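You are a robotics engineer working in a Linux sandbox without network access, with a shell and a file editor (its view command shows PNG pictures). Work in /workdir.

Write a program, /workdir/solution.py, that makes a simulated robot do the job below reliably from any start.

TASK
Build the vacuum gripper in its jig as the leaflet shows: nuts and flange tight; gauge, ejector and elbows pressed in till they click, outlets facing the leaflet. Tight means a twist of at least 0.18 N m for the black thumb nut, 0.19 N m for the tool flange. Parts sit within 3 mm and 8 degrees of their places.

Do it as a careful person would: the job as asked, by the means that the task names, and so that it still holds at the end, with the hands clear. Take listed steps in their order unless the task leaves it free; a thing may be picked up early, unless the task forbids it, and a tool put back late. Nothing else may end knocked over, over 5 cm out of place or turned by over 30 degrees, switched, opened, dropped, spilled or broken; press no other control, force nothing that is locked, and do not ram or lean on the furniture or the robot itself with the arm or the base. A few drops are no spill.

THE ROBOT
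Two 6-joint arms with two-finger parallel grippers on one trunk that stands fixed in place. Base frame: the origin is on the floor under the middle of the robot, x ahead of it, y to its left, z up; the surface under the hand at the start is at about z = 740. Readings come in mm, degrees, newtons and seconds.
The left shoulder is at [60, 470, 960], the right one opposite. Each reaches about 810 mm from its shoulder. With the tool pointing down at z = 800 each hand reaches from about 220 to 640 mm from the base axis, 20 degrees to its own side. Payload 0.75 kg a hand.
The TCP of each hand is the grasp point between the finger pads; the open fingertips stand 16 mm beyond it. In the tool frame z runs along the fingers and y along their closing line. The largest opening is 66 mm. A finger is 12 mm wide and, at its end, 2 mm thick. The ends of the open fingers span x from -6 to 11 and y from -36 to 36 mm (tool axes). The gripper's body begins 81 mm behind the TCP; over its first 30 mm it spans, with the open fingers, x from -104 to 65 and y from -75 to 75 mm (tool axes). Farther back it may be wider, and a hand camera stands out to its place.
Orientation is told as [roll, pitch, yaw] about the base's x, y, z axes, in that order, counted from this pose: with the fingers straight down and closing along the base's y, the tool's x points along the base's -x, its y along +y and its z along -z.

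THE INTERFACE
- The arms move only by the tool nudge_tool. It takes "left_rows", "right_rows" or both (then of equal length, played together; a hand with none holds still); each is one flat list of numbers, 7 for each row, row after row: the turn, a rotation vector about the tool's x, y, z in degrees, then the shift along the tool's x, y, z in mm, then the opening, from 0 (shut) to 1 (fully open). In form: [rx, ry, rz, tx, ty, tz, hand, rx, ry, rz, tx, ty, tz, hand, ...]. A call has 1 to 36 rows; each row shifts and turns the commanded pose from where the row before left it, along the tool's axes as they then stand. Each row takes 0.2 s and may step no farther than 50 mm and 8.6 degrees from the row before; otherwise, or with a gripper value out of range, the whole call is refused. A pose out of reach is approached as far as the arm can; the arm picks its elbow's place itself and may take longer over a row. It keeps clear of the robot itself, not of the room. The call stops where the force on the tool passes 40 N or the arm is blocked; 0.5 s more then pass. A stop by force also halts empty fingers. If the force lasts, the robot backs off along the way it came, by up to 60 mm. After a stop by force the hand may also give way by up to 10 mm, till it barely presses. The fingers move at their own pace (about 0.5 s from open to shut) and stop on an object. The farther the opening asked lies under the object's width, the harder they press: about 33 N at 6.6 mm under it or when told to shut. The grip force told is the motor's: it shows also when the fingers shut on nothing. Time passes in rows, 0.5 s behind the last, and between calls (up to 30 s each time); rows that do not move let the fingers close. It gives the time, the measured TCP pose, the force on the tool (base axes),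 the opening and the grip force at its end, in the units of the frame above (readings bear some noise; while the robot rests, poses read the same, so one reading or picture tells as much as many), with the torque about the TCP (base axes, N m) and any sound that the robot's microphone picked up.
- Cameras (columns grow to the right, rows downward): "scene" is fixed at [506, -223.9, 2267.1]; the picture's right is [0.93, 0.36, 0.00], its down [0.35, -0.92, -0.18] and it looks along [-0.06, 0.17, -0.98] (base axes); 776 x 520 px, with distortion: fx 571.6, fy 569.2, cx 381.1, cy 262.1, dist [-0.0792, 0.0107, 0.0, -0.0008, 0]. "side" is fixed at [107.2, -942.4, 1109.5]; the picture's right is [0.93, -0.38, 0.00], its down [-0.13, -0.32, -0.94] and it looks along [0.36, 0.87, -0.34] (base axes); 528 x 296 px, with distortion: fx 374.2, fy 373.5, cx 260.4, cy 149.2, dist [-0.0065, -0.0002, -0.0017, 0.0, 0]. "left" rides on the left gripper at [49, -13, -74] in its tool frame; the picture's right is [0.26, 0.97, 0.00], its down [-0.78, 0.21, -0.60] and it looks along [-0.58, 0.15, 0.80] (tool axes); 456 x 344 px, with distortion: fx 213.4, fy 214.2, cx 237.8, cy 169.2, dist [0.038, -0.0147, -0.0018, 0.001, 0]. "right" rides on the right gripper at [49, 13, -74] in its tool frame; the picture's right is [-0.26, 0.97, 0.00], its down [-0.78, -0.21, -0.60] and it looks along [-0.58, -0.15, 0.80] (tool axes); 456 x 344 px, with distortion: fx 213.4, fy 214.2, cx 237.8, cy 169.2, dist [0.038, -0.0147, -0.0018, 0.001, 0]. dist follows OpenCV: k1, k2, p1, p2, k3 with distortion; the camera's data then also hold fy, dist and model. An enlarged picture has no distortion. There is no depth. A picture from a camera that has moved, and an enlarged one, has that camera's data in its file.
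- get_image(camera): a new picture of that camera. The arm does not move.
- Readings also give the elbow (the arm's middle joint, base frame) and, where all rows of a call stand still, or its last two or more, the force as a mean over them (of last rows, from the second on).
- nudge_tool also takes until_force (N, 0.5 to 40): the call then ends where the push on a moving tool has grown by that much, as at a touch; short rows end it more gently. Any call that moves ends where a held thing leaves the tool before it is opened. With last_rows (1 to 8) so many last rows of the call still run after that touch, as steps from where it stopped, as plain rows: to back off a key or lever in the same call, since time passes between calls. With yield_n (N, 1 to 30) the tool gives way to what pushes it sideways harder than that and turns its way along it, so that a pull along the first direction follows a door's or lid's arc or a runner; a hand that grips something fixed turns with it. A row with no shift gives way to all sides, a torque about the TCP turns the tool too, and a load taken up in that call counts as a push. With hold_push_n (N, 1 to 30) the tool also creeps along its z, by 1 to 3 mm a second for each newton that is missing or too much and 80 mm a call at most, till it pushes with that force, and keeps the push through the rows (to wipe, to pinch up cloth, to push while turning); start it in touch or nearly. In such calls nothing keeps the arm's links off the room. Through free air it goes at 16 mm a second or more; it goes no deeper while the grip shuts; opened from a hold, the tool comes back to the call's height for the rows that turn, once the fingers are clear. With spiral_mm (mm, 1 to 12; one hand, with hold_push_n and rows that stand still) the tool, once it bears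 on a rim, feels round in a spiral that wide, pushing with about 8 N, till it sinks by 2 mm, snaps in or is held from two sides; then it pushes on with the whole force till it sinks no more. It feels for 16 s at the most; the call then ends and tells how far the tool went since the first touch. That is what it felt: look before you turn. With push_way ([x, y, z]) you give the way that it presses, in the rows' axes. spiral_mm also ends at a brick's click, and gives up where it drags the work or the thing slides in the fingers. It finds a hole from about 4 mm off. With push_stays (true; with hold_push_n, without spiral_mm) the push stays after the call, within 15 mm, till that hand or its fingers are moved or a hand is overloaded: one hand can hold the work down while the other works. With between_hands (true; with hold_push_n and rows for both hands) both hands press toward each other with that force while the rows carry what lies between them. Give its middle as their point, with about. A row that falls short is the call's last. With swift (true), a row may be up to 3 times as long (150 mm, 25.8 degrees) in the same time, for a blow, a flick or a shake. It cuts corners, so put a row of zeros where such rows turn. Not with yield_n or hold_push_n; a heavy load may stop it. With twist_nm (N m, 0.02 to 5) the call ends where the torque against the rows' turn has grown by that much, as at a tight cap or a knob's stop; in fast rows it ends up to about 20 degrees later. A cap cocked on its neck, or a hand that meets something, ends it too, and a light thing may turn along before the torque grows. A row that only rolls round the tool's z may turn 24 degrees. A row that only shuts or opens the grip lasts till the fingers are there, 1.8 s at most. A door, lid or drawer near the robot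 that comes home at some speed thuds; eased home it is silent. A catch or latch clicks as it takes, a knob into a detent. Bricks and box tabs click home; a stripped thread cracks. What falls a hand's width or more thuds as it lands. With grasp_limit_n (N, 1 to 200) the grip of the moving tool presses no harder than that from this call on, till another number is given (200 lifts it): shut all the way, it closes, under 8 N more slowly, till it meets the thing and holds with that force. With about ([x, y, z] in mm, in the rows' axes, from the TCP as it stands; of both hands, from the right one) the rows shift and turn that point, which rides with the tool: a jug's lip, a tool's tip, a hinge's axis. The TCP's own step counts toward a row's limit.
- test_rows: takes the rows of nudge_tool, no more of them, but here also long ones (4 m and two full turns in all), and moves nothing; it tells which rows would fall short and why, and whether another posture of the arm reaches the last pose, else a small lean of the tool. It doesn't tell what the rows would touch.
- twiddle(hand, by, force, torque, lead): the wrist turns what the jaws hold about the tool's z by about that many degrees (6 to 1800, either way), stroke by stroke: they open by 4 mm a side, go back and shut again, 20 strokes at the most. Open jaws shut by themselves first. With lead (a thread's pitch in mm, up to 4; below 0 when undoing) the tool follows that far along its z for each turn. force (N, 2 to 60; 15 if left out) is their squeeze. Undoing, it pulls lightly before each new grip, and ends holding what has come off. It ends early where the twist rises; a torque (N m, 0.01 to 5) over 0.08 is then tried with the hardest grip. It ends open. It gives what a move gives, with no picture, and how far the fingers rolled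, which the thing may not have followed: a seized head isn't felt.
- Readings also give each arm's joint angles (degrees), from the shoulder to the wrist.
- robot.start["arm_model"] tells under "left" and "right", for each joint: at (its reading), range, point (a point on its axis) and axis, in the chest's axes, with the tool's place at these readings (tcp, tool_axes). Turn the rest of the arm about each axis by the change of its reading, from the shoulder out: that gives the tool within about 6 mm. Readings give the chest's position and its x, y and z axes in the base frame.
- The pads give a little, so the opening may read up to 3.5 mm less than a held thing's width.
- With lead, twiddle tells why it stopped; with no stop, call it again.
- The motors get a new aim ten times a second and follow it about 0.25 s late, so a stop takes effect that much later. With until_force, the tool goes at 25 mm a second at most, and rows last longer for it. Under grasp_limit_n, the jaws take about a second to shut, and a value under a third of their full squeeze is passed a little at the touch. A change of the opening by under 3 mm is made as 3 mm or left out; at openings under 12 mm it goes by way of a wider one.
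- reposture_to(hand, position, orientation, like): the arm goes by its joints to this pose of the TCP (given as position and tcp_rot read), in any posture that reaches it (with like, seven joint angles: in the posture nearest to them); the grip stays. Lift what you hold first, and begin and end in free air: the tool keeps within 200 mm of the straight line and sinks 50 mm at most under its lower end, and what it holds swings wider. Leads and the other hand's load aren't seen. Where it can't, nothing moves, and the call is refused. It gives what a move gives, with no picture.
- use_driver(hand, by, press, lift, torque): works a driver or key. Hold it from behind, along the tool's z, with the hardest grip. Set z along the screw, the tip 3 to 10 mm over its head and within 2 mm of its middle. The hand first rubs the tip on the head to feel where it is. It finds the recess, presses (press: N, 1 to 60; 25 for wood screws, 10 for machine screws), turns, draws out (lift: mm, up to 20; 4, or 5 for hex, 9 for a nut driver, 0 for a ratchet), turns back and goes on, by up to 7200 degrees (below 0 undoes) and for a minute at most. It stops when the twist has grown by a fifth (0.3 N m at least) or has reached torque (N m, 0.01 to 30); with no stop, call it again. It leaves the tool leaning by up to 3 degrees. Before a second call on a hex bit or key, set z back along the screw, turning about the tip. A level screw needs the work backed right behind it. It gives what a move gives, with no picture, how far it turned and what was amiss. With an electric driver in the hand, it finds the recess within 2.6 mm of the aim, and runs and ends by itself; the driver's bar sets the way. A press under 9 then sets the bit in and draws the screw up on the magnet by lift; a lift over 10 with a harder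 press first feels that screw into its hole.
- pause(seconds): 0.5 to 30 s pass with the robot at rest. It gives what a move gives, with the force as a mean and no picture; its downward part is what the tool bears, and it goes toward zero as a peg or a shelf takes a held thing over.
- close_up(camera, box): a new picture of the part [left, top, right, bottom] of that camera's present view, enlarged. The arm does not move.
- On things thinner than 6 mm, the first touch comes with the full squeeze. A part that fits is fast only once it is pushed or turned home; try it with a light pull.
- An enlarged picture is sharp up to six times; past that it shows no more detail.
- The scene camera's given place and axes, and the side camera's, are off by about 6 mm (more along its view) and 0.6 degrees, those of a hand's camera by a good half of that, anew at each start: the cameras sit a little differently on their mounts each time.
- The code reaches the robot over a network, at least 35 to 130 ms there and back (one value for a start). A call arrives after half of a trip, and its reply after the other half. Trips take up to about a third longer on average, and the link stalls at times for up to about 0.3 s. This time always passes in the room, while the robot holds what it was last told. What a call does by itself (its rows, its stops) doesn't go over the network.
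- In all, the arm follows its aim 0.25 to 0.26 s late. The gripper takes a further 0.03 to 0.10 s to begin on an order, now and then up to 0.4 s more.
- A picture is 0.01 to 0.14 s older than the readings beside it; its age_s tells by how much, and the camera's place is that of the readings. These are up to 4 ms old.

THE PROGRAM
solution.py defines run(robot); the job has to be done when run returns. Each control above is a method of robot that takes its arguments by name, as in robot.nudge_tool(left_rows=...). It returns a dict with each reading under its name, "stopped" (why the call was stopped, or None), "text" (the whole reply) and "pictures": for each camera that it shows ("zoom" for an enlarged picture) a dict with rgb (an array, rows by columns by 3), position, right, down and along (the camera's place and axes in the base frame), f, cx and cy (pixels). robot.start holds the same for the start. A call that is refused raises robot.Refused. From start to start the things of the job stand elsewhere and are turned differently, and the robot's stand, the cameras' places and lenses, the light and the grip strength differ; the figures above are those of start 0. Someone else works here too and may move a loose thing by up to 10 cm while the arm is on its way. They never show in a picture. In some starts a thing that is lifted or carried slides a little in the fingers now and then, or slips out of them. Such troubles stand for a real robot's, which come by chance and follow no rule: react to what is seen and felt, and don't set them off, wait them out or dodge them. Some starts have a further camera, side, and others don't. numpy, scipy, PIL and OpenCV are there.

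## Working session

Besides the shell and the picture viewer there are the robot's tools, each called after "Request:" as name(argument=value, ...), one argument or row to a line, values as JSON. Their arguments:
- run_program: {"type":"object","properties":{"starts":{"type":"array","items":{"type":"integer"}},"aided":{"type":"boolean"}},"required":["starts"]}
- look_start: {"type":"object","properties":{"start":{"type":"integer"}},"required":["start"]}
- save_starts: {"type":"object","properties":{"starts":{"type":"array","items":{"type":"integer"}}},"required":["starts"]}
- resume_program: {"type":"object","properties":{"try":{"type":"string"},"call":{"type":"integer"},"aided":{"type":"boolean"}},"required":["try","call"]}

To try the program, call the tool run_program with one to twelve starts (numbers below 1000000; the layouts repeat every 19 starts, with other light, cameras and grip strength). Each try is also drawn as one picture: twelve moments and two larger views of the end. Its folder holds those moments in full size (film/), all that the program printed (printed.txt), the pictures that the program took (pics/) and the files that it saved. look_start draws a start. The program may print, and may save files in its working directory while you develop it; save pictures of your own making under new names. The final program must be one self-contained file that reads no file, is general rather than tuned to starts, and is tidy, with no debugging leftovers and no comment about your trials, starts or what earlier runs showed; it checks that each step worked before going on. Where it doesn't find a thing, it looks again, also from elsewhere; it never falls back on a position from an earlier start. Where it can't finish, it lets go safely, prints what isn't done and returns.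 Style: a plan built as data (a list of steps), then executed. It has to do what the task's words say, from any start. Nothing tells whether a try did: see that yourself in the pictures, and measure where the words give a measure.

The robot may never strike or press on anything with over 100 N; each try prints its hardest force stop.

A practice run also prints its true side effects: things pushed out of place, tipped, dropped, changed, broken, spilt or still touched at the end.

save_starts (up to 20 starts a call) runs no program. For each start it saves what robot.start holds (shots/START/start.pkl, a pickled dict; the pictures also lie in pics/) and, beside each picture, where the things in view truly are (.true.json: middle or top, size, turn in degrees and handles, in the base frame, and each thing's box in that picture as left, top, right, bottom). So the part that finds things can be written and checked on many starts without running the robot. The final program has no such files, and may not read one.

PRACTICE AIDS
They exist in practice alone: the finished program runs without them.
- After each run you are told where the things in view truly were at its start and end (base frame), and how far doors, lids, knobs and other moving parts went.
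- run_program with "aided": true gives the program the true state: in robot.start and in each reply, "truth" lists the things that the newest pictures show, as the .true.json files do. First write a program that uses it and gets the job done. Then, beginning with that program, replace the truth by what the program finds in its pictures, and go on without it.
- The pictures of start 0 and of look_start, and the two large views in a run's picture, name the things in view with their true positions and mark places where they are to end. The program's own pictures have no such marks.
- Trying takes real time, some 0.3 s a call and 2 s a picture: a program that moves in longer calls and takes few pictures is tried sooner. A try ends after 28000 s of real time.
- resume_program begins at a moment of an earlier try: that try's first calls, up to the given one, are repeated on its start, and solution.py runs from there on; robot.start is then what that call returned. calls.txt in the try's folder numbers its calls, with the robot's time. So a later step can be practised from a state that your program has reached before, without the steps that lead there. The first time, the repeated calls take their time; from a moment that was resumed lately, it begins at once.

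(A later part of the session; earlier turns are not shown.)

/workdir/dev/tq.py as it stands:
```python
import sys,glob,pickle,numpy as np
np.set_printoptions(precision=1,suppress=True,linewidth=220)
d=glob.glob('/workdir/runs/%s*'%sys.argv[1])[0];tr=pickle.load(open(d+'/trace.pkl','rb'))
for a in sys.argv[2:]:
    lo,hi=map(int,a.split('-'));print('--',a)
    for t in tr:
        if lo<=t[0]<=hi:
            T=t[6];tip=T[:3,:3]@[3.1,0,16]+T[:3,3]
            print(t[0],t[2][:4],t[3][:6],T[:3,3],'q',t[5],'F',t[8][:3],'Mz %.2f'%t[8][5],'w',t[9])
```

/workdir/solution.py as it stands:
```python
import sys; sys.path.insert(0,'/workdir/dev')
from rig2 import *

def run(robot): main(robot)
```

View /tmp/sh.png

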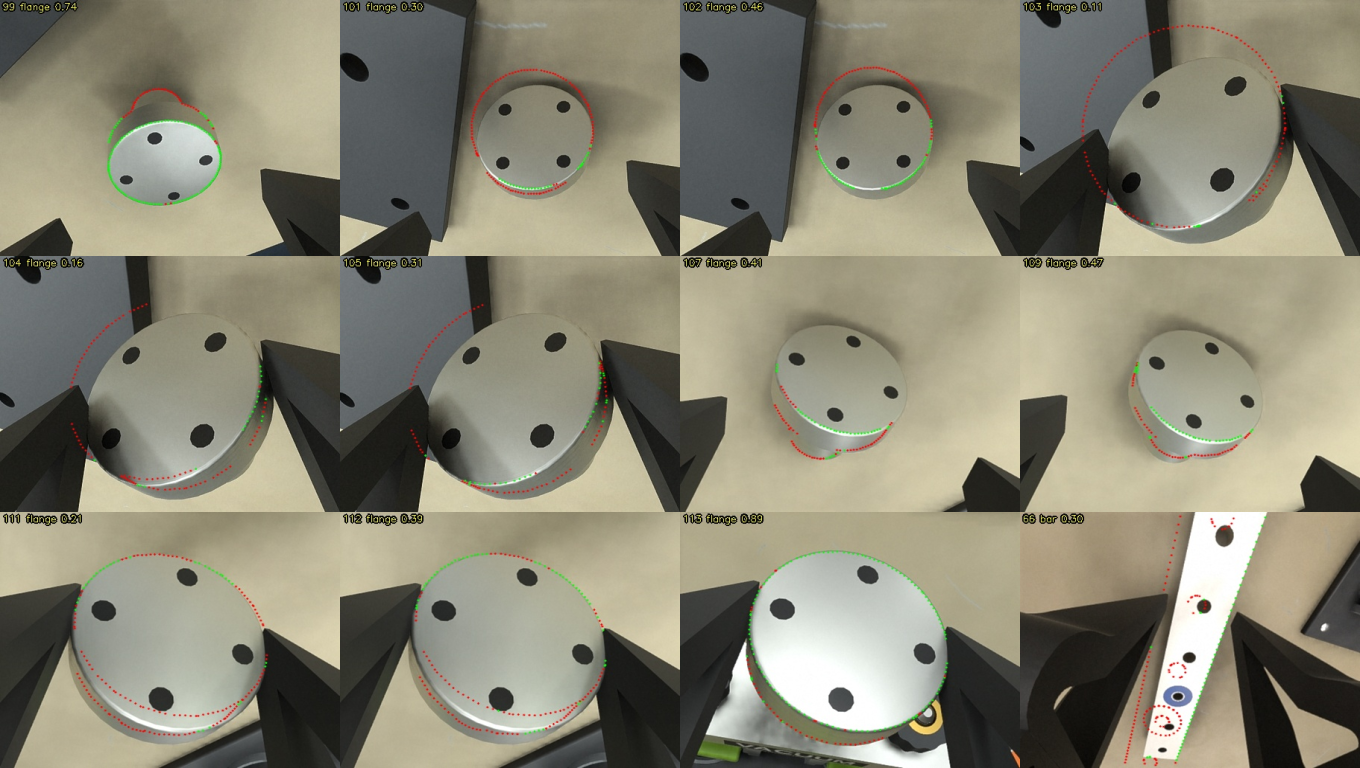

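```bash
cd /workdir; for s in 133 135 141 142 139; do echo == $s; grep -B5 -A3 "not held as planned" runs/037_start$s/out.txt | grep -v "#\|lower" | cut -c1-330;  c=$(grep "not held as planned" runs/037_start$s/out.txt | head -1 | awk '{print $NF}'); python3 dev/tq.py 037_start$s $((c-1))-$((c)) | cut -c1-50,90-; done; cat src/d_survey.py
```

```text
== 133
STEP 9 place the spring at +135 mm  call 431 t 506 real 429 cpu 26
  hop c431 spring left g0 lean 0/0 from [515. 291.  -1.] to [404. 182.  51.] yaw 44
!!! place the spring at +135 mm: the spring is not held as planned ['place', 'transfer', 'inspect'] call 445
  survey c463 jig(403,47) hol(378,-299) bar(525,48) lea(741,-17) gau(243,-402) fla(307,93) eje(467,-187/90) nut(528,-388) elb(251,2/89) nut(585,-389) elb(300,-514/89) nut(312,-149) spr(470,345) nut(221,-101)
  hop c463 spring left g0 lean 0/0 from [471. 346.  -1.] to [404. 182.  51.] yaw 44
-- 444-445
444 foll grip [506.5 298.8  28.7] q [-18.1  53.1  .8] Mz -0.04 w 0.0
445 foll move [503.4 300.4  65.7] q [-18.   48.9  .3] Mz 0.03 w 0.0
== 135
STEP 15 place the nut at -135 mm  call 817 t 1265 real 1246 cpu 37
  hop c817 nut right g0 lean 0/0 from [ 334. -303.    0.] to [424. -85.  97.] yaw 120
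!!! place the nut at -135 mm: the nut is not held as planned ['place', 'transfer', 'inspect'] call 830
  survey c842 jig(423,50) hol(449,-295) lea(780,14) gau(618,-245) eje(579,-405/90) fla(316,-127) elb(519,-133/90) elb(471,-525/89) nut(270,-246) nut(340,-209)
  hop c842 nut right g0 lean 0/0 from [ 340. -209.    0.] to [424. -85.  97.] yaw 120
-- 829-830
829 foll grip [ 334.4 -292.1   22.3] q [ 33.4  32.  2.5] Mz -0.10 w 0.0
830 foll move [ 333.  -294.    61.9] q [ 33.4  25. -5.9] Mz -0.08 w 0.0
== 141
    held [-0.9  1.1 -0.1 -0.   0.4  0.2] w26.9
  hop c93 elbow right g52 lean 18/0 from [ 399. -123.    9.] to [ 635. -317.    9.] yaw -120
!!! make room: the elbow is not held as planned ['move_aside', 'transfer', 'inspect'] call 108
  survey c120 jig(419,105) hol(450,-276) bar(263,82) lea(757,98) plu(522,125) plu(280,589) plu(440,390) fla(510,212) plu(624,441) eje(615,-446/90) elb(369,-134/89) nut(271,-409) elb(293,-159/89) spr(514,457) spr(328,402) gau(336,-301/89) nut(321,-75) spr(597,213) nut(597,-177) spr(584,157) nut(576,-41)
  hop c120 elbow right g52 lean 0/0 from [ 354. -148.    9.] to [ 635. -317.    9.] yaw -120
-- 107-108
107 foll grip [ 427.9 -108.9   24.5] q [36.9 54.4  Mz 0.03 w 0.0
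108 foll move [ 426.6 -110.3   61.5] q [36.9 50.   Mz -0.02 w 0.0
== 142
STEP 7 place the spring at +45 mm  call 316 t 430 real 360 cpu 24
  hop c316 spring left g0 lean 0/0 from [528. 542.  -1.] to [471.  83.  51.] yaw 89
!!! place the spring at +45 mm: the spring is not held as planned ['place', 'transfer', 'inspect'] call 329
  survey c349 jig(470,37) hol(493,-308) bar(566,11) lea(815,155) eje(302,-416/89) gau(378,-77) fla(667,-124) nut(718,-304) spr(557,625) spr(654,105) elb(308,-326/89) spr(567,244) elb(591,-428/89) nut(376,-271) nut(353,2) nut(340,-218)
  hop c349 spring left g0 lean 0/0 from [557. 625.  -1.] to [471.  83.  51.] yaw 89
-- 328-329
328 foll grip [528.4 544.8  30.3] q [11.1 50.9 76. 0.01 w 0.0
329 foll move [527.  544.8  68.9] q [11.2 46.6 75. -0.01 w 0.0
== 139
STEP 19 place the flange at +0 mm  call 1248 t 2172 real 2302 cpu 55
  hop c1248 flange right g3 lean 22/22 from [ 504. -489.   -0.] to [491.  10.  81.] yaw 45
!!! place the flange at +0 mm: the flange is not held as planned ['place', 'transfer', 'inspect'] call 1259
  survey c1275 jig(491,10) hol(516,-333) lea(782,50) gau(740,-442) eje(359,-204/89) elb(372,-85/89) elb(318,-152/90)
  search flange [ 546.26 -472.26   18.1 ] 62.00031816938415
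  hop c1290 flange right g8 lean 21/45 from [ 525. -481.    6.] to [491.  10.  81.] yaw -164
-- 1258-1259
1258 foll grip [ 502.5 -492.    56. ] q [  4.8  443.1] Mz -0.02 w 0.0
1259 foll move [ 500.4 -492.2   93.4] q [  4.7  401 -4.7] Mz -0.04 w 0.0
# ---------------------------------------------------------------------------- the map from the scene camera

AREA = (150.0, 950.0), (-740.0, 740.0)
GRAIN = 0.7


def overhead(eye, rgb=None):
    """A view straight down from that place that covers the working area."""
    (near, far), (right, left) = AREA
    if rgb is None:
        rgb = np.zeros((int((far - near) / GRAIN), int((left - right) / GRAIN), 3), np.uint8)
    axes = np.array([[0, -1, 0], [-1, 0, 0], [0, 0, -1]])
    return View(rgb, pose(axes, eye), [eye[2] / GRAIN] * 2, ((left - eye[1]) / GRAIN, (far - eye[0]) / GRAIN))


def stitch(tiles):
    """Joins enlarged pictures of one camera into an overhead view."""
    view = overhead(tiles[0].eye)
    total, weights = np.zeros(view.rgb.shape, np.float32), np.zeros(view.rgb.shape[:2], np.float32)
    for tile in tiles:
        corners = np.array([[0, 0], [1, 0], [1, 1], [0, 1]]) * (tile.size - 1)
        warp = cv2.getPerspectiveTransform(np.float32(corners), np.float32(view.project(tile.on_plane(corners))))
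        ramps = [np.minimum(np.arange(n), np.arange(n)[::-1]) for n in tile.size]
        weight = cv2.warpPerspective(np.float32(np.minimum(ramps[0], ramps[1][:, None])), warp, view.size)
        total += cv2.warpPerspective(tile.rgb, warp, view.size) * weight[..., None]
        weights += weight
    view.rgb = np.uint8(total / np.maximum(weights, 1e-3)[..., None] + 0.5)
    middle = view.sample(view.project([(x, y, 0) for x in range(280, 680, 10) for y in range(-560, 560, 10)]), view.rgb)
    view.balance(np.median(middle[middle.any(1)], 0))
    return view


def scan(robot):
    """Takes enlarged scene pictures over the whole working area and joins them."""
    scene = View.of(robot.start['pictures']['scene'])
    grid = [(x, y, 0) for x in np.linspace(*AREA[0], 30) for y in np.linspace(*AREA[1], 50)]
    pixels = scene.project(grid)
    pixels = pixels[scene.holds(pixels, 0)]
    size = scene.size / np.clip(1 / (GRAIN * scene.scale(np.array([450.0, 0, 0]))), 2, 6)
    low, high = np.maximum(pixels.min(0) - 4, 0), np.minimum(pixels.max(0) + 4, scene.size)
    starts = [np.linspace(a, b - s, int(np.ceil((b - a - s) / (0.92 * s))) + 1) for a, b, s in zip(low, high, size)]
    tiles = []
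    for corner in itertools.product(*starts):
        if (abs(pixels - corner - size / 2) < size / 2).all(1).any():
            window = [float(value) for value in (*corner, *(corner + size))]
            tiles.append(View.of(robot.close_up(camera='scene', box=window)['pictures']['zoom']))
    return stitch(tiles)


def blanked(view, things):
    """The view, blacked out where it shows these things."""
    grid = np.stack(np.meshgrid(*(np.arange(2, n, 4) for n in view.size)), -1)
    covered = cv2.dilate(np.uint8(render(view, things, grid)[1] >= 0), np.ones((5, 5)))
    view.rgb = view.rgb * (cv2.resize(covered, view.size, interpolation=cv2.INTER_NEAREST) == 0)[..., None]
    return view


def render(view, things, pixels):
    _, colour, owner = cast(view.eye, view.rays(pixels), things)
    return view.expect(colour).reshape(pixels.shape[:2] + (3,)), owner.reshape(pixels.shape[:2])


def find_large(view, kind, yaws, known, centre=(480, 0)):
    """Finds a large flat thing anywhere in an overhead view by its whole look."""
    step, shape = 5, SHAPES[kind]
    image = cv2.resize(view.tones, None, fx=1 / step, fy=1 / step, interpolation=cv2.INTER_AREA)
    for thing in known:
        covered = cv2.convexHull(np.int32(view.project(carry(thing.T, thing.shape.corners)) / step))
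        cv2.fillConvexPoly(image, covered, tone(BEIGE).tolist())
    image = np.clip(image - tone(BEIGE), -70, 70)
    margin, found = 40, []
    image = cv2.copyMakeBorder(image, *[margin] * 4, cv2.BORDER_CONSTANT)
    for yaw in yaws:
        thing = Thing(kind, shape, shift(*centre) @ turn('z', yaw))
        corners = view.project(carry(thing.T, shape.corners))
        low, high = corners.min(0) - 4 * step, corners.max(0) + 4 * step
        grid = np.stack(np.meshgrid(*(np.arange(a, b, step / 2) for a, b in zip(low, high))), -1)
        look = cv2.resize(render(view, [thing], grid)[0], None, fx=0.5, fy=0.5, interpolation=cv2.INTER_AREA)
        look = np.clip(look - tone(BEIGE), -70, 70)
        mask = cv2.dilate(np.float32(norm(look) > 5), np.ones((7, 7)))
        product = cv2.matchTemplate(image, look, cv2.TM_CCORR)
        power = cv2.matchTemplate((image ** 2).sum(-1), mask, cv2.TM_CCORR) + 100 * mask.sum()
        _, likeness, _, corner = cv2.minMaxLoc(product / np.sqrt(power * (look ** 2).sum()))
        moved = (np.array(corner) - margin + 0.25) * step - low
        way = np.diff(view.on_plane([low, low + moved], shape.middle[2]), axis=0)[0]
        found.append((likeness, thing.at(shift(*way) @ thing.T)))
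    fits = []
    for _, thing in sorted(found, key=lambda item: -item[0])[:3]:
        fits.append(track([view], thing, known, (10, 10, 0.01, 0.01, 0.01, 5), reach=12))
        fits[-1] = track([view], thing.at(fits[-1].T), known, (3, 3, 0.01, 0.01, 0.01, 2))
    best = max(fits, key=lambda fit: fit.share * fit.count)
    return Thing(kind, shape, best.T), best


def find_bar(view, known):
    """Finds the bar and tells its ends apart by the two coloured rings."""
    bar, fit = find_large(view, 'bar', range(0, 360, 4), known)
    rings = [view.sample(view.project(carry(bar.T @ shift(0, y, 20), drum(20, (0, 0.1), BLUE).corners)))[:, 2].mean()
             for y in (90, -90)]
    return bar.at(bar.T @ turn('z', 0 if rings[0] > rings[1] else 180)), fit


# Each colour, with the most glare that is expected on it.
PALETTE = {BEIGE: 0.0, BLACK: 0.45, DARK: 0.3, GREY: 0.3, LIGHT: 0.2, WHITE: 0.2, METAL: 0.2, GREEN: 0.35,
           BLUE: 0.3, ORANGE: 0.3, BRASS: 0.7, NAVY: 0.2, BROWN: 0.3}
# In glare, little but its bolt holes shows of the flange from afar.
DRILLED = Shape(*SHAPES['flange'].solids, *(spot(5.6, 52, BLACK, at) for at in itertools.product((-12.4, 12.4), repeat=2)))


def find_bench(bare):
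    """The mask of the bench top, from that of its bare patches."""
    rim = max(cv2.findContours(bare, cv2.RETR_EXTERNAL, cv2.CHAIN_APPROX_SIMPLE)[0], key=cv2.contourArea)
    bench = cv2.fillConvexPoly(np.zeros(bare.shape, np.uint8), cv2.convexHull(rim), 1)
    bench[int(np.median([np.flatnonzero(column)[-1] for column in bare.T if column.any()])):] = 0
    return cv2.erode(bench, np.ones((5, 5))) > 0


class Survey:
    """Explains an overhead view, thing by thing. costs tells for each colour how badly it fits each pixel."""

    def __init__(self, view, bench=None):
        self.view = view
        small = cv2.resize(view.rgb, None, fx=0.5, fy=0.5, interpolation=cv2.INTER_AREA)
        seen = cv2.erode(np.uint8(small.max(-1) > 0), np.ones((5, 5))) > 0
        ratios = small * view.gain / BEIGE
        bare = (np.ptp(ratios, axis=-1) < 0.11 * ratios.mean(-1)) & (abs(ratios.mean(-1) - 0.9) < 0.35)
        bare = cv2.morphologyEx(np.uint8(bare), cv2.MORPH_OPEN, np.ones((11, 11)))
        self.bench = (find_bench(bare) if bench is None else bench) & seen
        light = cv2.blur(ratios.mean(-1) * bare, (91, 91)) + 1e-3
        light /= cv2.blur(np.float32(bare), (91, 91)) + 1e-3
        levels = np.minimum(small * view.gain / light[..., None] // 5, 63).astype(int)
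        levels, index = np.unique(levels.reshape(-1, 3) @ [4096, 64, 1], return_inverse=True)
        tones = tone(np.stack([levels // 4096, levels // 64 % 64, levels % 64], -1) * 5 + 2.5) * [0.6, 1, 1]
        self.costs = {}
        for colour, most in PALETTE.items():
            least = np.full(len(levels), 30.0)
            for shade, glare in itertools.product(np.arange(0.45, 1.06, 0.05), np.linspace(0, most, 8)):
                look = view.expect(shade * np.array(colour) + 255 * glare) * [0.6, 1, 1]
                least = np.minimum(least, norm(tones - look) + 15 * glare + 12 * abs(shade - 1))
            self.costs[colour] = np.float32(least[index].reshape(bare.shape))
        self.unexplained = self.costs[BEIGE] * self.bench
        self.things = []

    def paint(self, thing, corner=(0, 0), size=None):
        """For each colour of a thing, a mask of where it shows."""
        colours = list({solid.colour: 0 for solid in thing.shape.solids})
        canvas = np.zeros(self.bench.shape if size is None else size[::-1], np.uint8)
        for solid in sorted(thing.shape.solids, key=lambda solid: carry(thing.T, solid.corners)[:, 2].max()):
            pixels = (self.view.project(carry(thing.T, solid.corners)) - 0.5) / 2 - corner
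            cv2.fillConvexPoly(canvas, cv2.convexHull(np.int32(16 * pixels + 0.5)), 1 + colours.index(solid.colour), shift=4)
        return {colour: canvas == 1 + k for k, colour in enumerate(colours)}

    def accept(self, thing, margin=3):
        """Adds a thing; its pixels are explained from now on."""
        self.things.append(thing)
        for colour, mask in self.paint(thing).items():
            mask = cv2.dilate(np.uint8(mask), np.ones((margin, margin))) > 0
            self.unexplained[mask] = np.minimum(self.unexplained, self.costs[colour] * (thing.kind != 'leaflet'))[mask]

    def find_leaflet(self):
        """The wedge that covers the most of what is not bench, beyond the work."""
        foreign = cv2.morphologyEx(np.uint8(self.unexplained > 20), cv2.MORPH_CLOSE, np.ones((5, 5)))
        merit = cv2.resize(np.float32(foreign - 0.5) * self.bench, None, fx=0.25, fy=0.25, interpolation=cv2.INTER_AREA)
        margin, best = 60, (-np.inf, None)
        merit = cv2.copyMakeBorder(merit, *[margin] * 4, cv2.BORDER_CONSTANT)
        place = np.array([700.0, 0.0, 0.0])
        for yaws in (range(-45, 46, 5), range(-45, 46), range(-45, 46)):
            best = -np.inf, None
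            for yaw in yaws:
                leaflet = Thing('leaflet', SHAPES['leaflet'], shift(*place) @ turn('z', yaw))
                pixels = self.view.project(carry(leaflet.T, leaflet.shape.corners)) / 8
                low = pixels.min(0)
                wedge = cv2.fillConvexPoly(np.zeros(np.int32(np.ptp(pixels, axis=0))[::-1] + 2, np.float32),
                                           cv2.convexHull(np.int32(pixels - low + 0.5)), 1)
                _, covered, _, corner = cv2.minMaxLoc(cv2.matchTemplate(merit, wedge, cv2.TM_CCORR))
                way = np.diff(self.view.on_plane([8 * low, 8 * (np.array(corner) - margin + 0.5)]), axis=0)[0]
                best = max(best, (covered, leaflet.at(shift(*way) @ leaflet.T)), key=lambda item: item[0])
            place = best[1].T[:3, 3]
        return best[1]

    def match(self, thing, reach):
        """Slides a thing by up to reach pixels to where it explains the most; gives that gain and the thing there."""
        pixels = (self.view.project(carry(thing.T, thing.shape.corners)) - 0.5) / 2
        corner = np.int32(pixels.min(0)) - 1
        size = np.int32(pixels.max(0)) + 2 - corner
        centre = [float(value) for value in corner + (size - 1) / 2]
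        window = lambda image: cv2.getRectSubPix(image, (size + 2 * reach).tolist(), centre)
        gain = sum(cv2.matchTemplate(window(self.unexplained) - window(self.costs[colour]), np.float32(mask), cv2.TM_CCORR)
                   for colour, mask in self.paint(thing, corner, size).items())
        _, best, _, at = cv2.minMaxLoc(gain)
        way = np.diff(self.view.on_plane([2 * corner, 2 * (corner + at - reach)], thing.middle[2]), axis=0)[0]
        return best, thing.at(shift(*way) @ thing.T)

    def candidates(self, kind, count):
        """The likeliest poses for parts of a kind."""
        shape, fold = (DRILLED, 4) if kind == 'flange' else (SHAPES[kind], FOLDS[kind])
        masks, found = self.paint(Thing(kind, shape, shift(450) @ RESTS[kind][0])), []
        hints = sum(np.sqrt(mask.sum()) * cv2.GaussianBlur(np.maximum(self.unexplained - self.costs[colour] - 4, 0), (0, 0), 7)
                    for colour, mask in masks.items())
        for _ in range(count + 4):
            pixel = cv2.minMaxLoc(hints)[3]
            cv2.circle(hints, pixel, 20, 0, -1)
            place = self.view.on_plane([2 * np.array(pixel)], 15)[0] * [1, 1, 0]
            for rest in RESTS[kind]:
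                tried = [self.match(Thing(kind, shape, shift(*place) @ turn('z', yaw) @ rest), 16)
                         for yaw in range(0, 360 // fold if abs(rest[2, 2]) > 0.99 else 360, 15)]
                found += [thing for gain, thing in sorted(tried, key=lambda item: -item[0])[:2] if gain > 0]
        return found

    def find_parts(self, wanted):
        """Finds up to so many parts of each kind, the plainest first."""
        pool, wanted = [], dict(wanted)
        for kind, count in wanted.items():
            for thing in self.candidates(kind, count) if count else []:
                fit = track([self.view], thing, self.things, (2, 2, 0.01, 0.01, 0.01, 6), reach=3)
                usual = abs(thing.T[2, 2] - RESTS[kind][0][2, 2]) < 0.1
                if fit.share > 0.35:
                    pool.append((fit.share * (1.0 if usual else 0.85), thing.at(fit.T)))
        found = []
        while pool:
            merits = [share ** 2 * (self.match(thing, 1)[0] + 500 * share) for share, thing in pool]
            if max(merits) < 300:
                break
            share, part = pool[int(np.argmax(merits))]
            self.accept(part)
            part.shape = SHAPES[part.kind]
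            found.append(part)
            wanted[part.kind] -= 1
            pool = [item for item in pool if wanted[item[1].kind] and norm(item[1].middle[:2] - part.middle[:2]) > 17]
        return found + (self.find_parts(wanted) if found else [])


def bedded(part, plates):
    """The part as it comes to rest, tipped if need be, on the bench and on these flat things."""
    dots = np.vstack([np.linspace(a, b, int(norm(b - a) / 2.5) + 2) for a, b in part.shape.edge_ends])
    tips = np.array(list(itertools.product(range(-40, 41, 4), repeat=2)))
    centre = carry(part.T, part.shape.skin.mean(0))
    poses = shift(*centre) @ turn('x', tips[:, 0]) @ turn('y', tips[:, 1]) @ shift(*-centre) @ part.T
    points = np.array([carry(T, dots) for T in poses])
    lifts = -points[..., 2]
    for plate in plates:
        *half, height = plate.shape.solids[0].corners.max(0)
        lifts = np.where((abs(carry(inverse(plate.T), points)[..., :2]) < half).all(-1), height - points[..., 2], lifts)
    best = (lifts.max(1) + 0.02 * norm(tips)).argmin()
    return shift(z=lifts[best].max()) @ poses[best]


def gap_between(thing, others, limit):
    points = carry(thing.T, thing.shape.skin)
    return clearance(points, np.zeros(len(points)), others, limit)


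def is_round(thing):
    """Whether a turn about the vertical leaves the thing alike."""
    return FOLDS.get(thing.kind) == 24 and abs(thing.T[2, 2]) > 0.9
```

```bash
cd /workdir; wc -l src/*.py; cat dev/build.py
```

```text
    88 src/a_frames.py
   183 src/b_shapes.py
   218 src/c_vision.py
   256 src/d_survey.py
   379 src/e_arm.py
   171 src/f_planner.py
   198 src/g_cell.py
    81 src/h_routes.py
   375 src/i_builder.py
    29 src/j_run.py
  1978 total
import glob
s='\n\n'.join(open(f).read().strip('\n')+'\n' for f in sorted(glob.glob('/workdir/src/*.py')))
open('/workdir/solution.py','w').write(s);print(len(s.splitlines()),'lines')
```

```bash
cd /workdir; cat src/a_frames.py src/b_shapes.py
```

```text
"""Builds the vacuum gripper of the leaflet in its jig.

The scene camera maps the bench. Each arm is then calibrated against the jig with its hand
camera, and every part is measured again before it is gripped, in the fingers and in its place.
Lengths are in mm and angles in degrees. The world frame is the base frame raised to the bench top.
"""
import itertools
from dataclasses import dataclass, field
from functools import lru_cache

import cv2
import numpy as np
from scipy.optimize import least_squares
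from scipy.spatial import ConvexHull
from scipy.spatial.transform import Rotation

BENCH = np.array([0.0, 0.0, 740.0])
UP = np.array([0.0, 0.0, 1.0])


class Trouble(Exception):
    """A step did not go as planned and may be tried again."""


# ---------------------------------------------------------------------------- poses

def pose(rotation=np.eye(3), position=(0, 0, 0)):
    T = np.eye(4)
    T[:3, :3], T[:3, 3] = rotation, position
    return T


def shift(x=0.0, y=0.0, z=0.0):
    return pose(position=(x, y, z))


def turn(axis, degrees):
    """The turn about one axis; an array of angles gives a stack of poses."""
    angle = np.radians(degrees)
    i, j = {'x': (1, 2), 'y': (2, 0), 'z': (0, 1)}[axis]
    T = np.tile(np.eye(4), np.shape(angle) + (1, 1))
    T[..., i, i] = T[..., j, j] = np.cos(angle)
    T[..., j, i], T[..., i, j] = np.sin(angle), -np.sin(angle)
    return T


inverse = np.linalg.inv


def carry(T, points):
    return np.asarray(points, float) @ T[:3, :3].T + T[:3, 3]


def from_twist(twist):
    """The pose for a shift and a rotation vector."""
    return pose(cv2.Rodrigues(np.radians(twist[3:]))[0], twist[:3])


def to_twist(T):
    return np.r_[T[:3, 3], Rotation.from_matrix(T[:3, :3]).as_rotvec(degrees=True)]


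def between(A, B, share):
    return A @ from_twist(share * to_twist(inverse(A) @ B))


def heading(vector):
    return np.degrees(np.arctan2(vector[1], vector[0]))


def wrap(degrees, period=360.0):
    return (degrees + period / 2) % period - period / 2


def tilt(T):
    return np.degrees(np.arccos(np.clip(T[2, 2], -1, 1)))


def norm(vectors):
    return np.linalg.norm(vectors, axis=-1)


def unit(vectors):
    return vectors / (norm(vectors)[..., None] + 1e-9)


DOWN = turn('y', 180)

# ---------------------------------------------------------------------------- shapes

BEIGE = (180, 168, 146)
BLACK, DARK, GREY, LIGHT, WHITE = (35, 35, 35), (80, 80, 83), (150, 152, 156), (220, 220, 218), (240, 242, 248)
METAL = (225, 225, 222)
GREEN, BLUE, ORANGE, BRASS = (150, 200, 70), (55, 95, 190), (245, 135, 70), (205, 160, 75)
NAVY, BROWN = (20, 35, 90), (70, 50, 15)


class Solid:
    """A convex body. Its steep faces look darker; those of bare metal mirror the bench."""

    def __init__(self, corners, colour):
        self.corners, self.colour = np.array(corners, float), colour
        self.top, self.side = np.array(colour, float), 0.72 * np.array(BEIGE if colour == METAL else colour)
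        hull = ConvexHull(self.corners)
        planes = np.unique(hull.equations.round(5) + 0.0, axis=0)
        self.normals, self.offsets = planes[:, :3], -planes[:, 3]
        self.edge_ends, self.edge_normals = [], []
        for face, neighbours in enumerate(hull.neighbors):
            for k, other in enumerate(neighbours):
                normals = hull.equations[[face, other], :3]
                if other > face and normals[0] @ normals[1] < 0.9999:
                    self.edge_ends.append(self.corners[np.delete(hull.simplices[face], k)])
                    self.edge_normals.append(normals)

    def moved(self, T):
        return Solid(carry(T, self.corners), self.colour)


def box(xs, ys, zs, colour):
    return Solid(list(itertools.product(xs, ys, zs)), colour)


def drum(diameter, zs, colour, at=(0, 0), top=None, sides=24):
    """An upright cylinder, or a cone if it has another diameter at the top."""
    angles = np.arange(sides) * 2 * np.pi / sides
    ring = np.c_[np.cos(angles), np.sin(angles)] / (1 + np.cos(np.pi / sides))
    ends = zip((diameter, top or diameter), zs)
    return Solid(np.vstack([np.c_[ring * size + at, np.full(sides, z)] for size, z in ends]), colour)


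def spot(diameter, z, colour, at=(0, 0)):
    """A hole or a round mark on a level face."""
    return drum(diameter, (z - 0.05, z + 0.05), colour, at)


class Shape:
    """A rigid group of solids."""

    def __init__(self, *solids):
        self.solids = solids
        self.bodies = [s for s in solids if np.ptp(s.corners, axis=0).min() > 0.2]
        self.centres = np.array([s.corners.mean(0) for s in solids])
        self.radii = np.array([norm(s.corners - c).max() for s, c in zip(solids, self.centres)])
        self.corners = np.vstack([s.corners for s in solids])
        self.middle = (self.corners.min(0) + self.corners.max(0)) / 2
        self.radius = norm(self.corners - self.middle).max()
        self.edge_ends = np.vstack([s.edge_ends for s in solids])
        self.edge_normals = np.vstack([s.edge_normals for s in solids])
        self.edge_sharp = self.edge_normals.prod(1).sum(1) < 0.8
        dots = np.vstack([np.linspace(a, b, int(norm(b - a) / 8) + 2) for a, b in self.edge_ends])
        self.skin = dots[np.unique(np.round(dots / 8), axis=0, return_index=True)[1]]


@dataclass(eq=False)
class Thing:
    kind: str
    shape: Shape
    T: np.ndarray

    @property
    def middle(self):
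        return carry(self.T, self.shape.middle)

    def at(self, T):
        return Thing(self.kind, self.shape, T)


NESTS = (135, 45, -45, -135)


def jig_shape():
    solids = [box((-40, 40), (-200, 200), (0, 8), DARK)]
    solids += [spot(9, 8.6, LIGHT, at) for at in itertools.product((-27, 27), (-186, 186))]
    for y in NESTS:
        solids += [drum(50.2, (8, 13.4), GREY, (0, y)), spot(43, 13.4, DARK, (0, y))]
        profile = ((22.5, 8), (31.5, 8), (31.5, 35), (25.5, 35), (22.5, 32))
        solids += [Solid([(x, y + side * u, z) for x in (-15.6, 15.6) for u, z in profile], GREY) for side in (-1, 1)]
    return Shape(*solids)


def bar_shape():
    solids = [box((-20, 20), (-195, 195), (0, 20), METAL), spot(28, 20, BLUE, (0, 90)), spot(28, 20, ORANGE, (0, -90))]
    solids += [spot(11 if y in NESTS else 10.3, 20.05, BLACK, (0, y)) for y in (*NESTS, 177, 90, 0, -90, -177)]
    return Shape(*solids)


def stem(colour):
    return drum(7, (0, 2), colour, top=9.8), drum(9.8, (2, 12), colour)


def outlet(diameter, xs, z, colour):
    return drum(diameter, xs, colour).moved(shift(z=z) @ turn('y', 90))


SHAPES = {
    'jig': jig_shape(),
    'bar': bar_shape(),
    'holder': Shape(box((-80, 80), (-100, 100), (0, 16), DARK)),
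    'leaflet': Shape(Solid([(x, y, z) for y in (-211, 211) for x, z in ((0, 0), (150, 262), (185, 0))], LIGHT)),
    'plunger': Shape(drum(42, (0, 8), BLACK, top=26), drum(22, (8, 20), BLACK), box((-21.8, 21.8), (-21.8, 21.8), (20.4, 27.5), GREEN),
                     drum(9.8, (27.5, 92), GREY), drum(9.8, (92, 97), GREY, top=4.4)),
    'spring': Shape(drum(20.6, (1, 29.5), BLUE), spot(11.5, 29.5, NAVY)),
    'nut': Shape(drum(16.4, (0, 2), BRASS), drum(27.2, (2, 14), BLACK), spot(16.4, 14, BRASS), spot(10.4, 14.05, BROWN)),
    'flange': Shape(*stem(GREY), drum(26, (12, 40), METAL), drum(49.4, (40, 52), METAL)),
    'gauge': Shape(*stem(BRASS), drum(17, (12, 26), BRASS), drum(39.5, (26.5, 45.7), BLUE), spot(34, 45.7, WHITE)),
    'ejector': Shape(*stem(BRASS), box((-17.8, 17.8), (-9.8, 9.8), (12.2, 39.8), ORANGE), outlet(14, (17.8, 39.8), 28, WHITE)),
    'elbow': Shape(*stem(BRASS), drum(17.8, (12, 35), GREY), drum(17.8, (35, 38), GREY, top=12),
                   outlet(14.8, (0, 22), 29, GREY), outlet(12.4, (22, 25.8), 29, BLUE)),
}


def resting(kind, *angles, axis='x'):
    """The poses of a part that rests on the bench, with its middle over the origin, tipped by these angles."""
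    shape, tipped = SHAPES[kind], [turn(axis, angle) for angle in angles]
    return [shift(*-carry(T, shape.middle)[:2], -carry(T, shape.corners)[:, 2].min()) @ T for T in tipped]


# How many of each part there are, how many turns about its axis leave it alike and how it can rest.
COUNTS = {'plunger': 4, 'spring': 4, 'nut': 4, 'flange': 1, 'gauge': 1, 'ejector': 1, 'elbow': 2, 'bar': 1}
FOLDS = {'plunger': 4, 'spring': 24, 'nut': 24, 'flange': 24, 'gauge': 24, 'ejector': 1, 'elbow': 1, 'bar': 1}
RESTS = {'plunger': resting('plunger', 0, 90, 105), 'spring': resting('spring', 0, 90), 'nut': resting('nut', 0, 90, 180),
         'flange': resting('flange', 0, 62, 180), 'gauge': resting('gauge', 0, 90, 60, 180),
         'ejector': resting('ejector', 90, -90, 180) + resting('ejector', -90, axis='y'),
         'elbow': resting('elbow', 90, -90), 'bar': resting('bar', 0)}
BODY = Thing('robot', Shape(box((-200, 175), (-640, 640), (0, 94), BLACK),
                            *(drum(180, (94, 260), BLACK, (60, y), sides=12) for y in (-470, 470))), np.eye(4))

# Sections of a finger in the hand's frame, from the tip back: z, least x, most x, inner y, outer y.
FINGER = np.array([(15.95, -1.94, 8.1, 0.0, 1.45), (-10.0, -10.9, 13.2, 2.45, 13.2), (-22.0, -15.5, 18.0, 3.4, 19.0),
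                   (-36.0, -26.0, 27.0, 4.5, 25.0), (-70.0, -22.0, 20.0, 7.0, 26.5)])
TIP = np.array([2.8, 0.0, 16.0])


@lru_cache(maxsize=64)
def finger_shape(width, first, last):
    pairs = zip(FINGER[first:last], FINGER[first + 1:])
    return Shape(*(Solid([(x, side * (width / 2 + y), s[0]) for s in pair for x in s[1:3] for y in s[3:]], BLACK)
                   for pair in pairs for side in (-1, 1)))


def fingers(hand, width, first=0, last=4):
    return Thing('fingers', finger_shape(round(width, 1), first, last), hand)


@lru_cache(maxsize=None)
def gripper_balls(width):
    """Balls (x, y, z, radius) in the hand's frame that fill the fingers and, with a margin, the gripper and the wrist."""
    balls, sections = [], FINGER[::-1]
    for z in (15, 11, 6, 0, -7, -15, -24, -35, -48, -60):
        low, high, inner, outer = (np.interp(z, sections[:, 0], sections[:, k]) for k in range(1, 5))
        radius = (outer - inner) / 2
        for x in np.linspace(low + radius, high - radius, 4):
            balls += [(x, side * (width / 2 + inner + radius), z, radius) for side in (-1, 1)]
    balls += [(x, y, -85, 20) for x in (-22, 10) for y in range(-63, 64, 18)]
    balls += [(50, y, -76, 20) for y in (-13, 13)]
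    balls += [(x, 0, z, 30) for x, z in ((-55, -122), (-80, -114), (-98, -105))]
    balls += [(-8, 0, z, 49) for z in (-125, -165, -205)]
    return np.array(balls, float)


def clearance(centres, radii, things, limit=60.0):
    """How far balls stay from the things at least, up to the limit."""
    least = limit
    for thing in things:
        near = norm(centres - thing.middle) - radii < thing.shape.radius + least
        if near.any():
            local = carry(inverse(thing.T), centres[near])
            for solid in thing.shape.bodies:
                least = min(least, ((local @ solid.normals.T - solid.offsets).max(1) - radii[near]).min())
    return least
```

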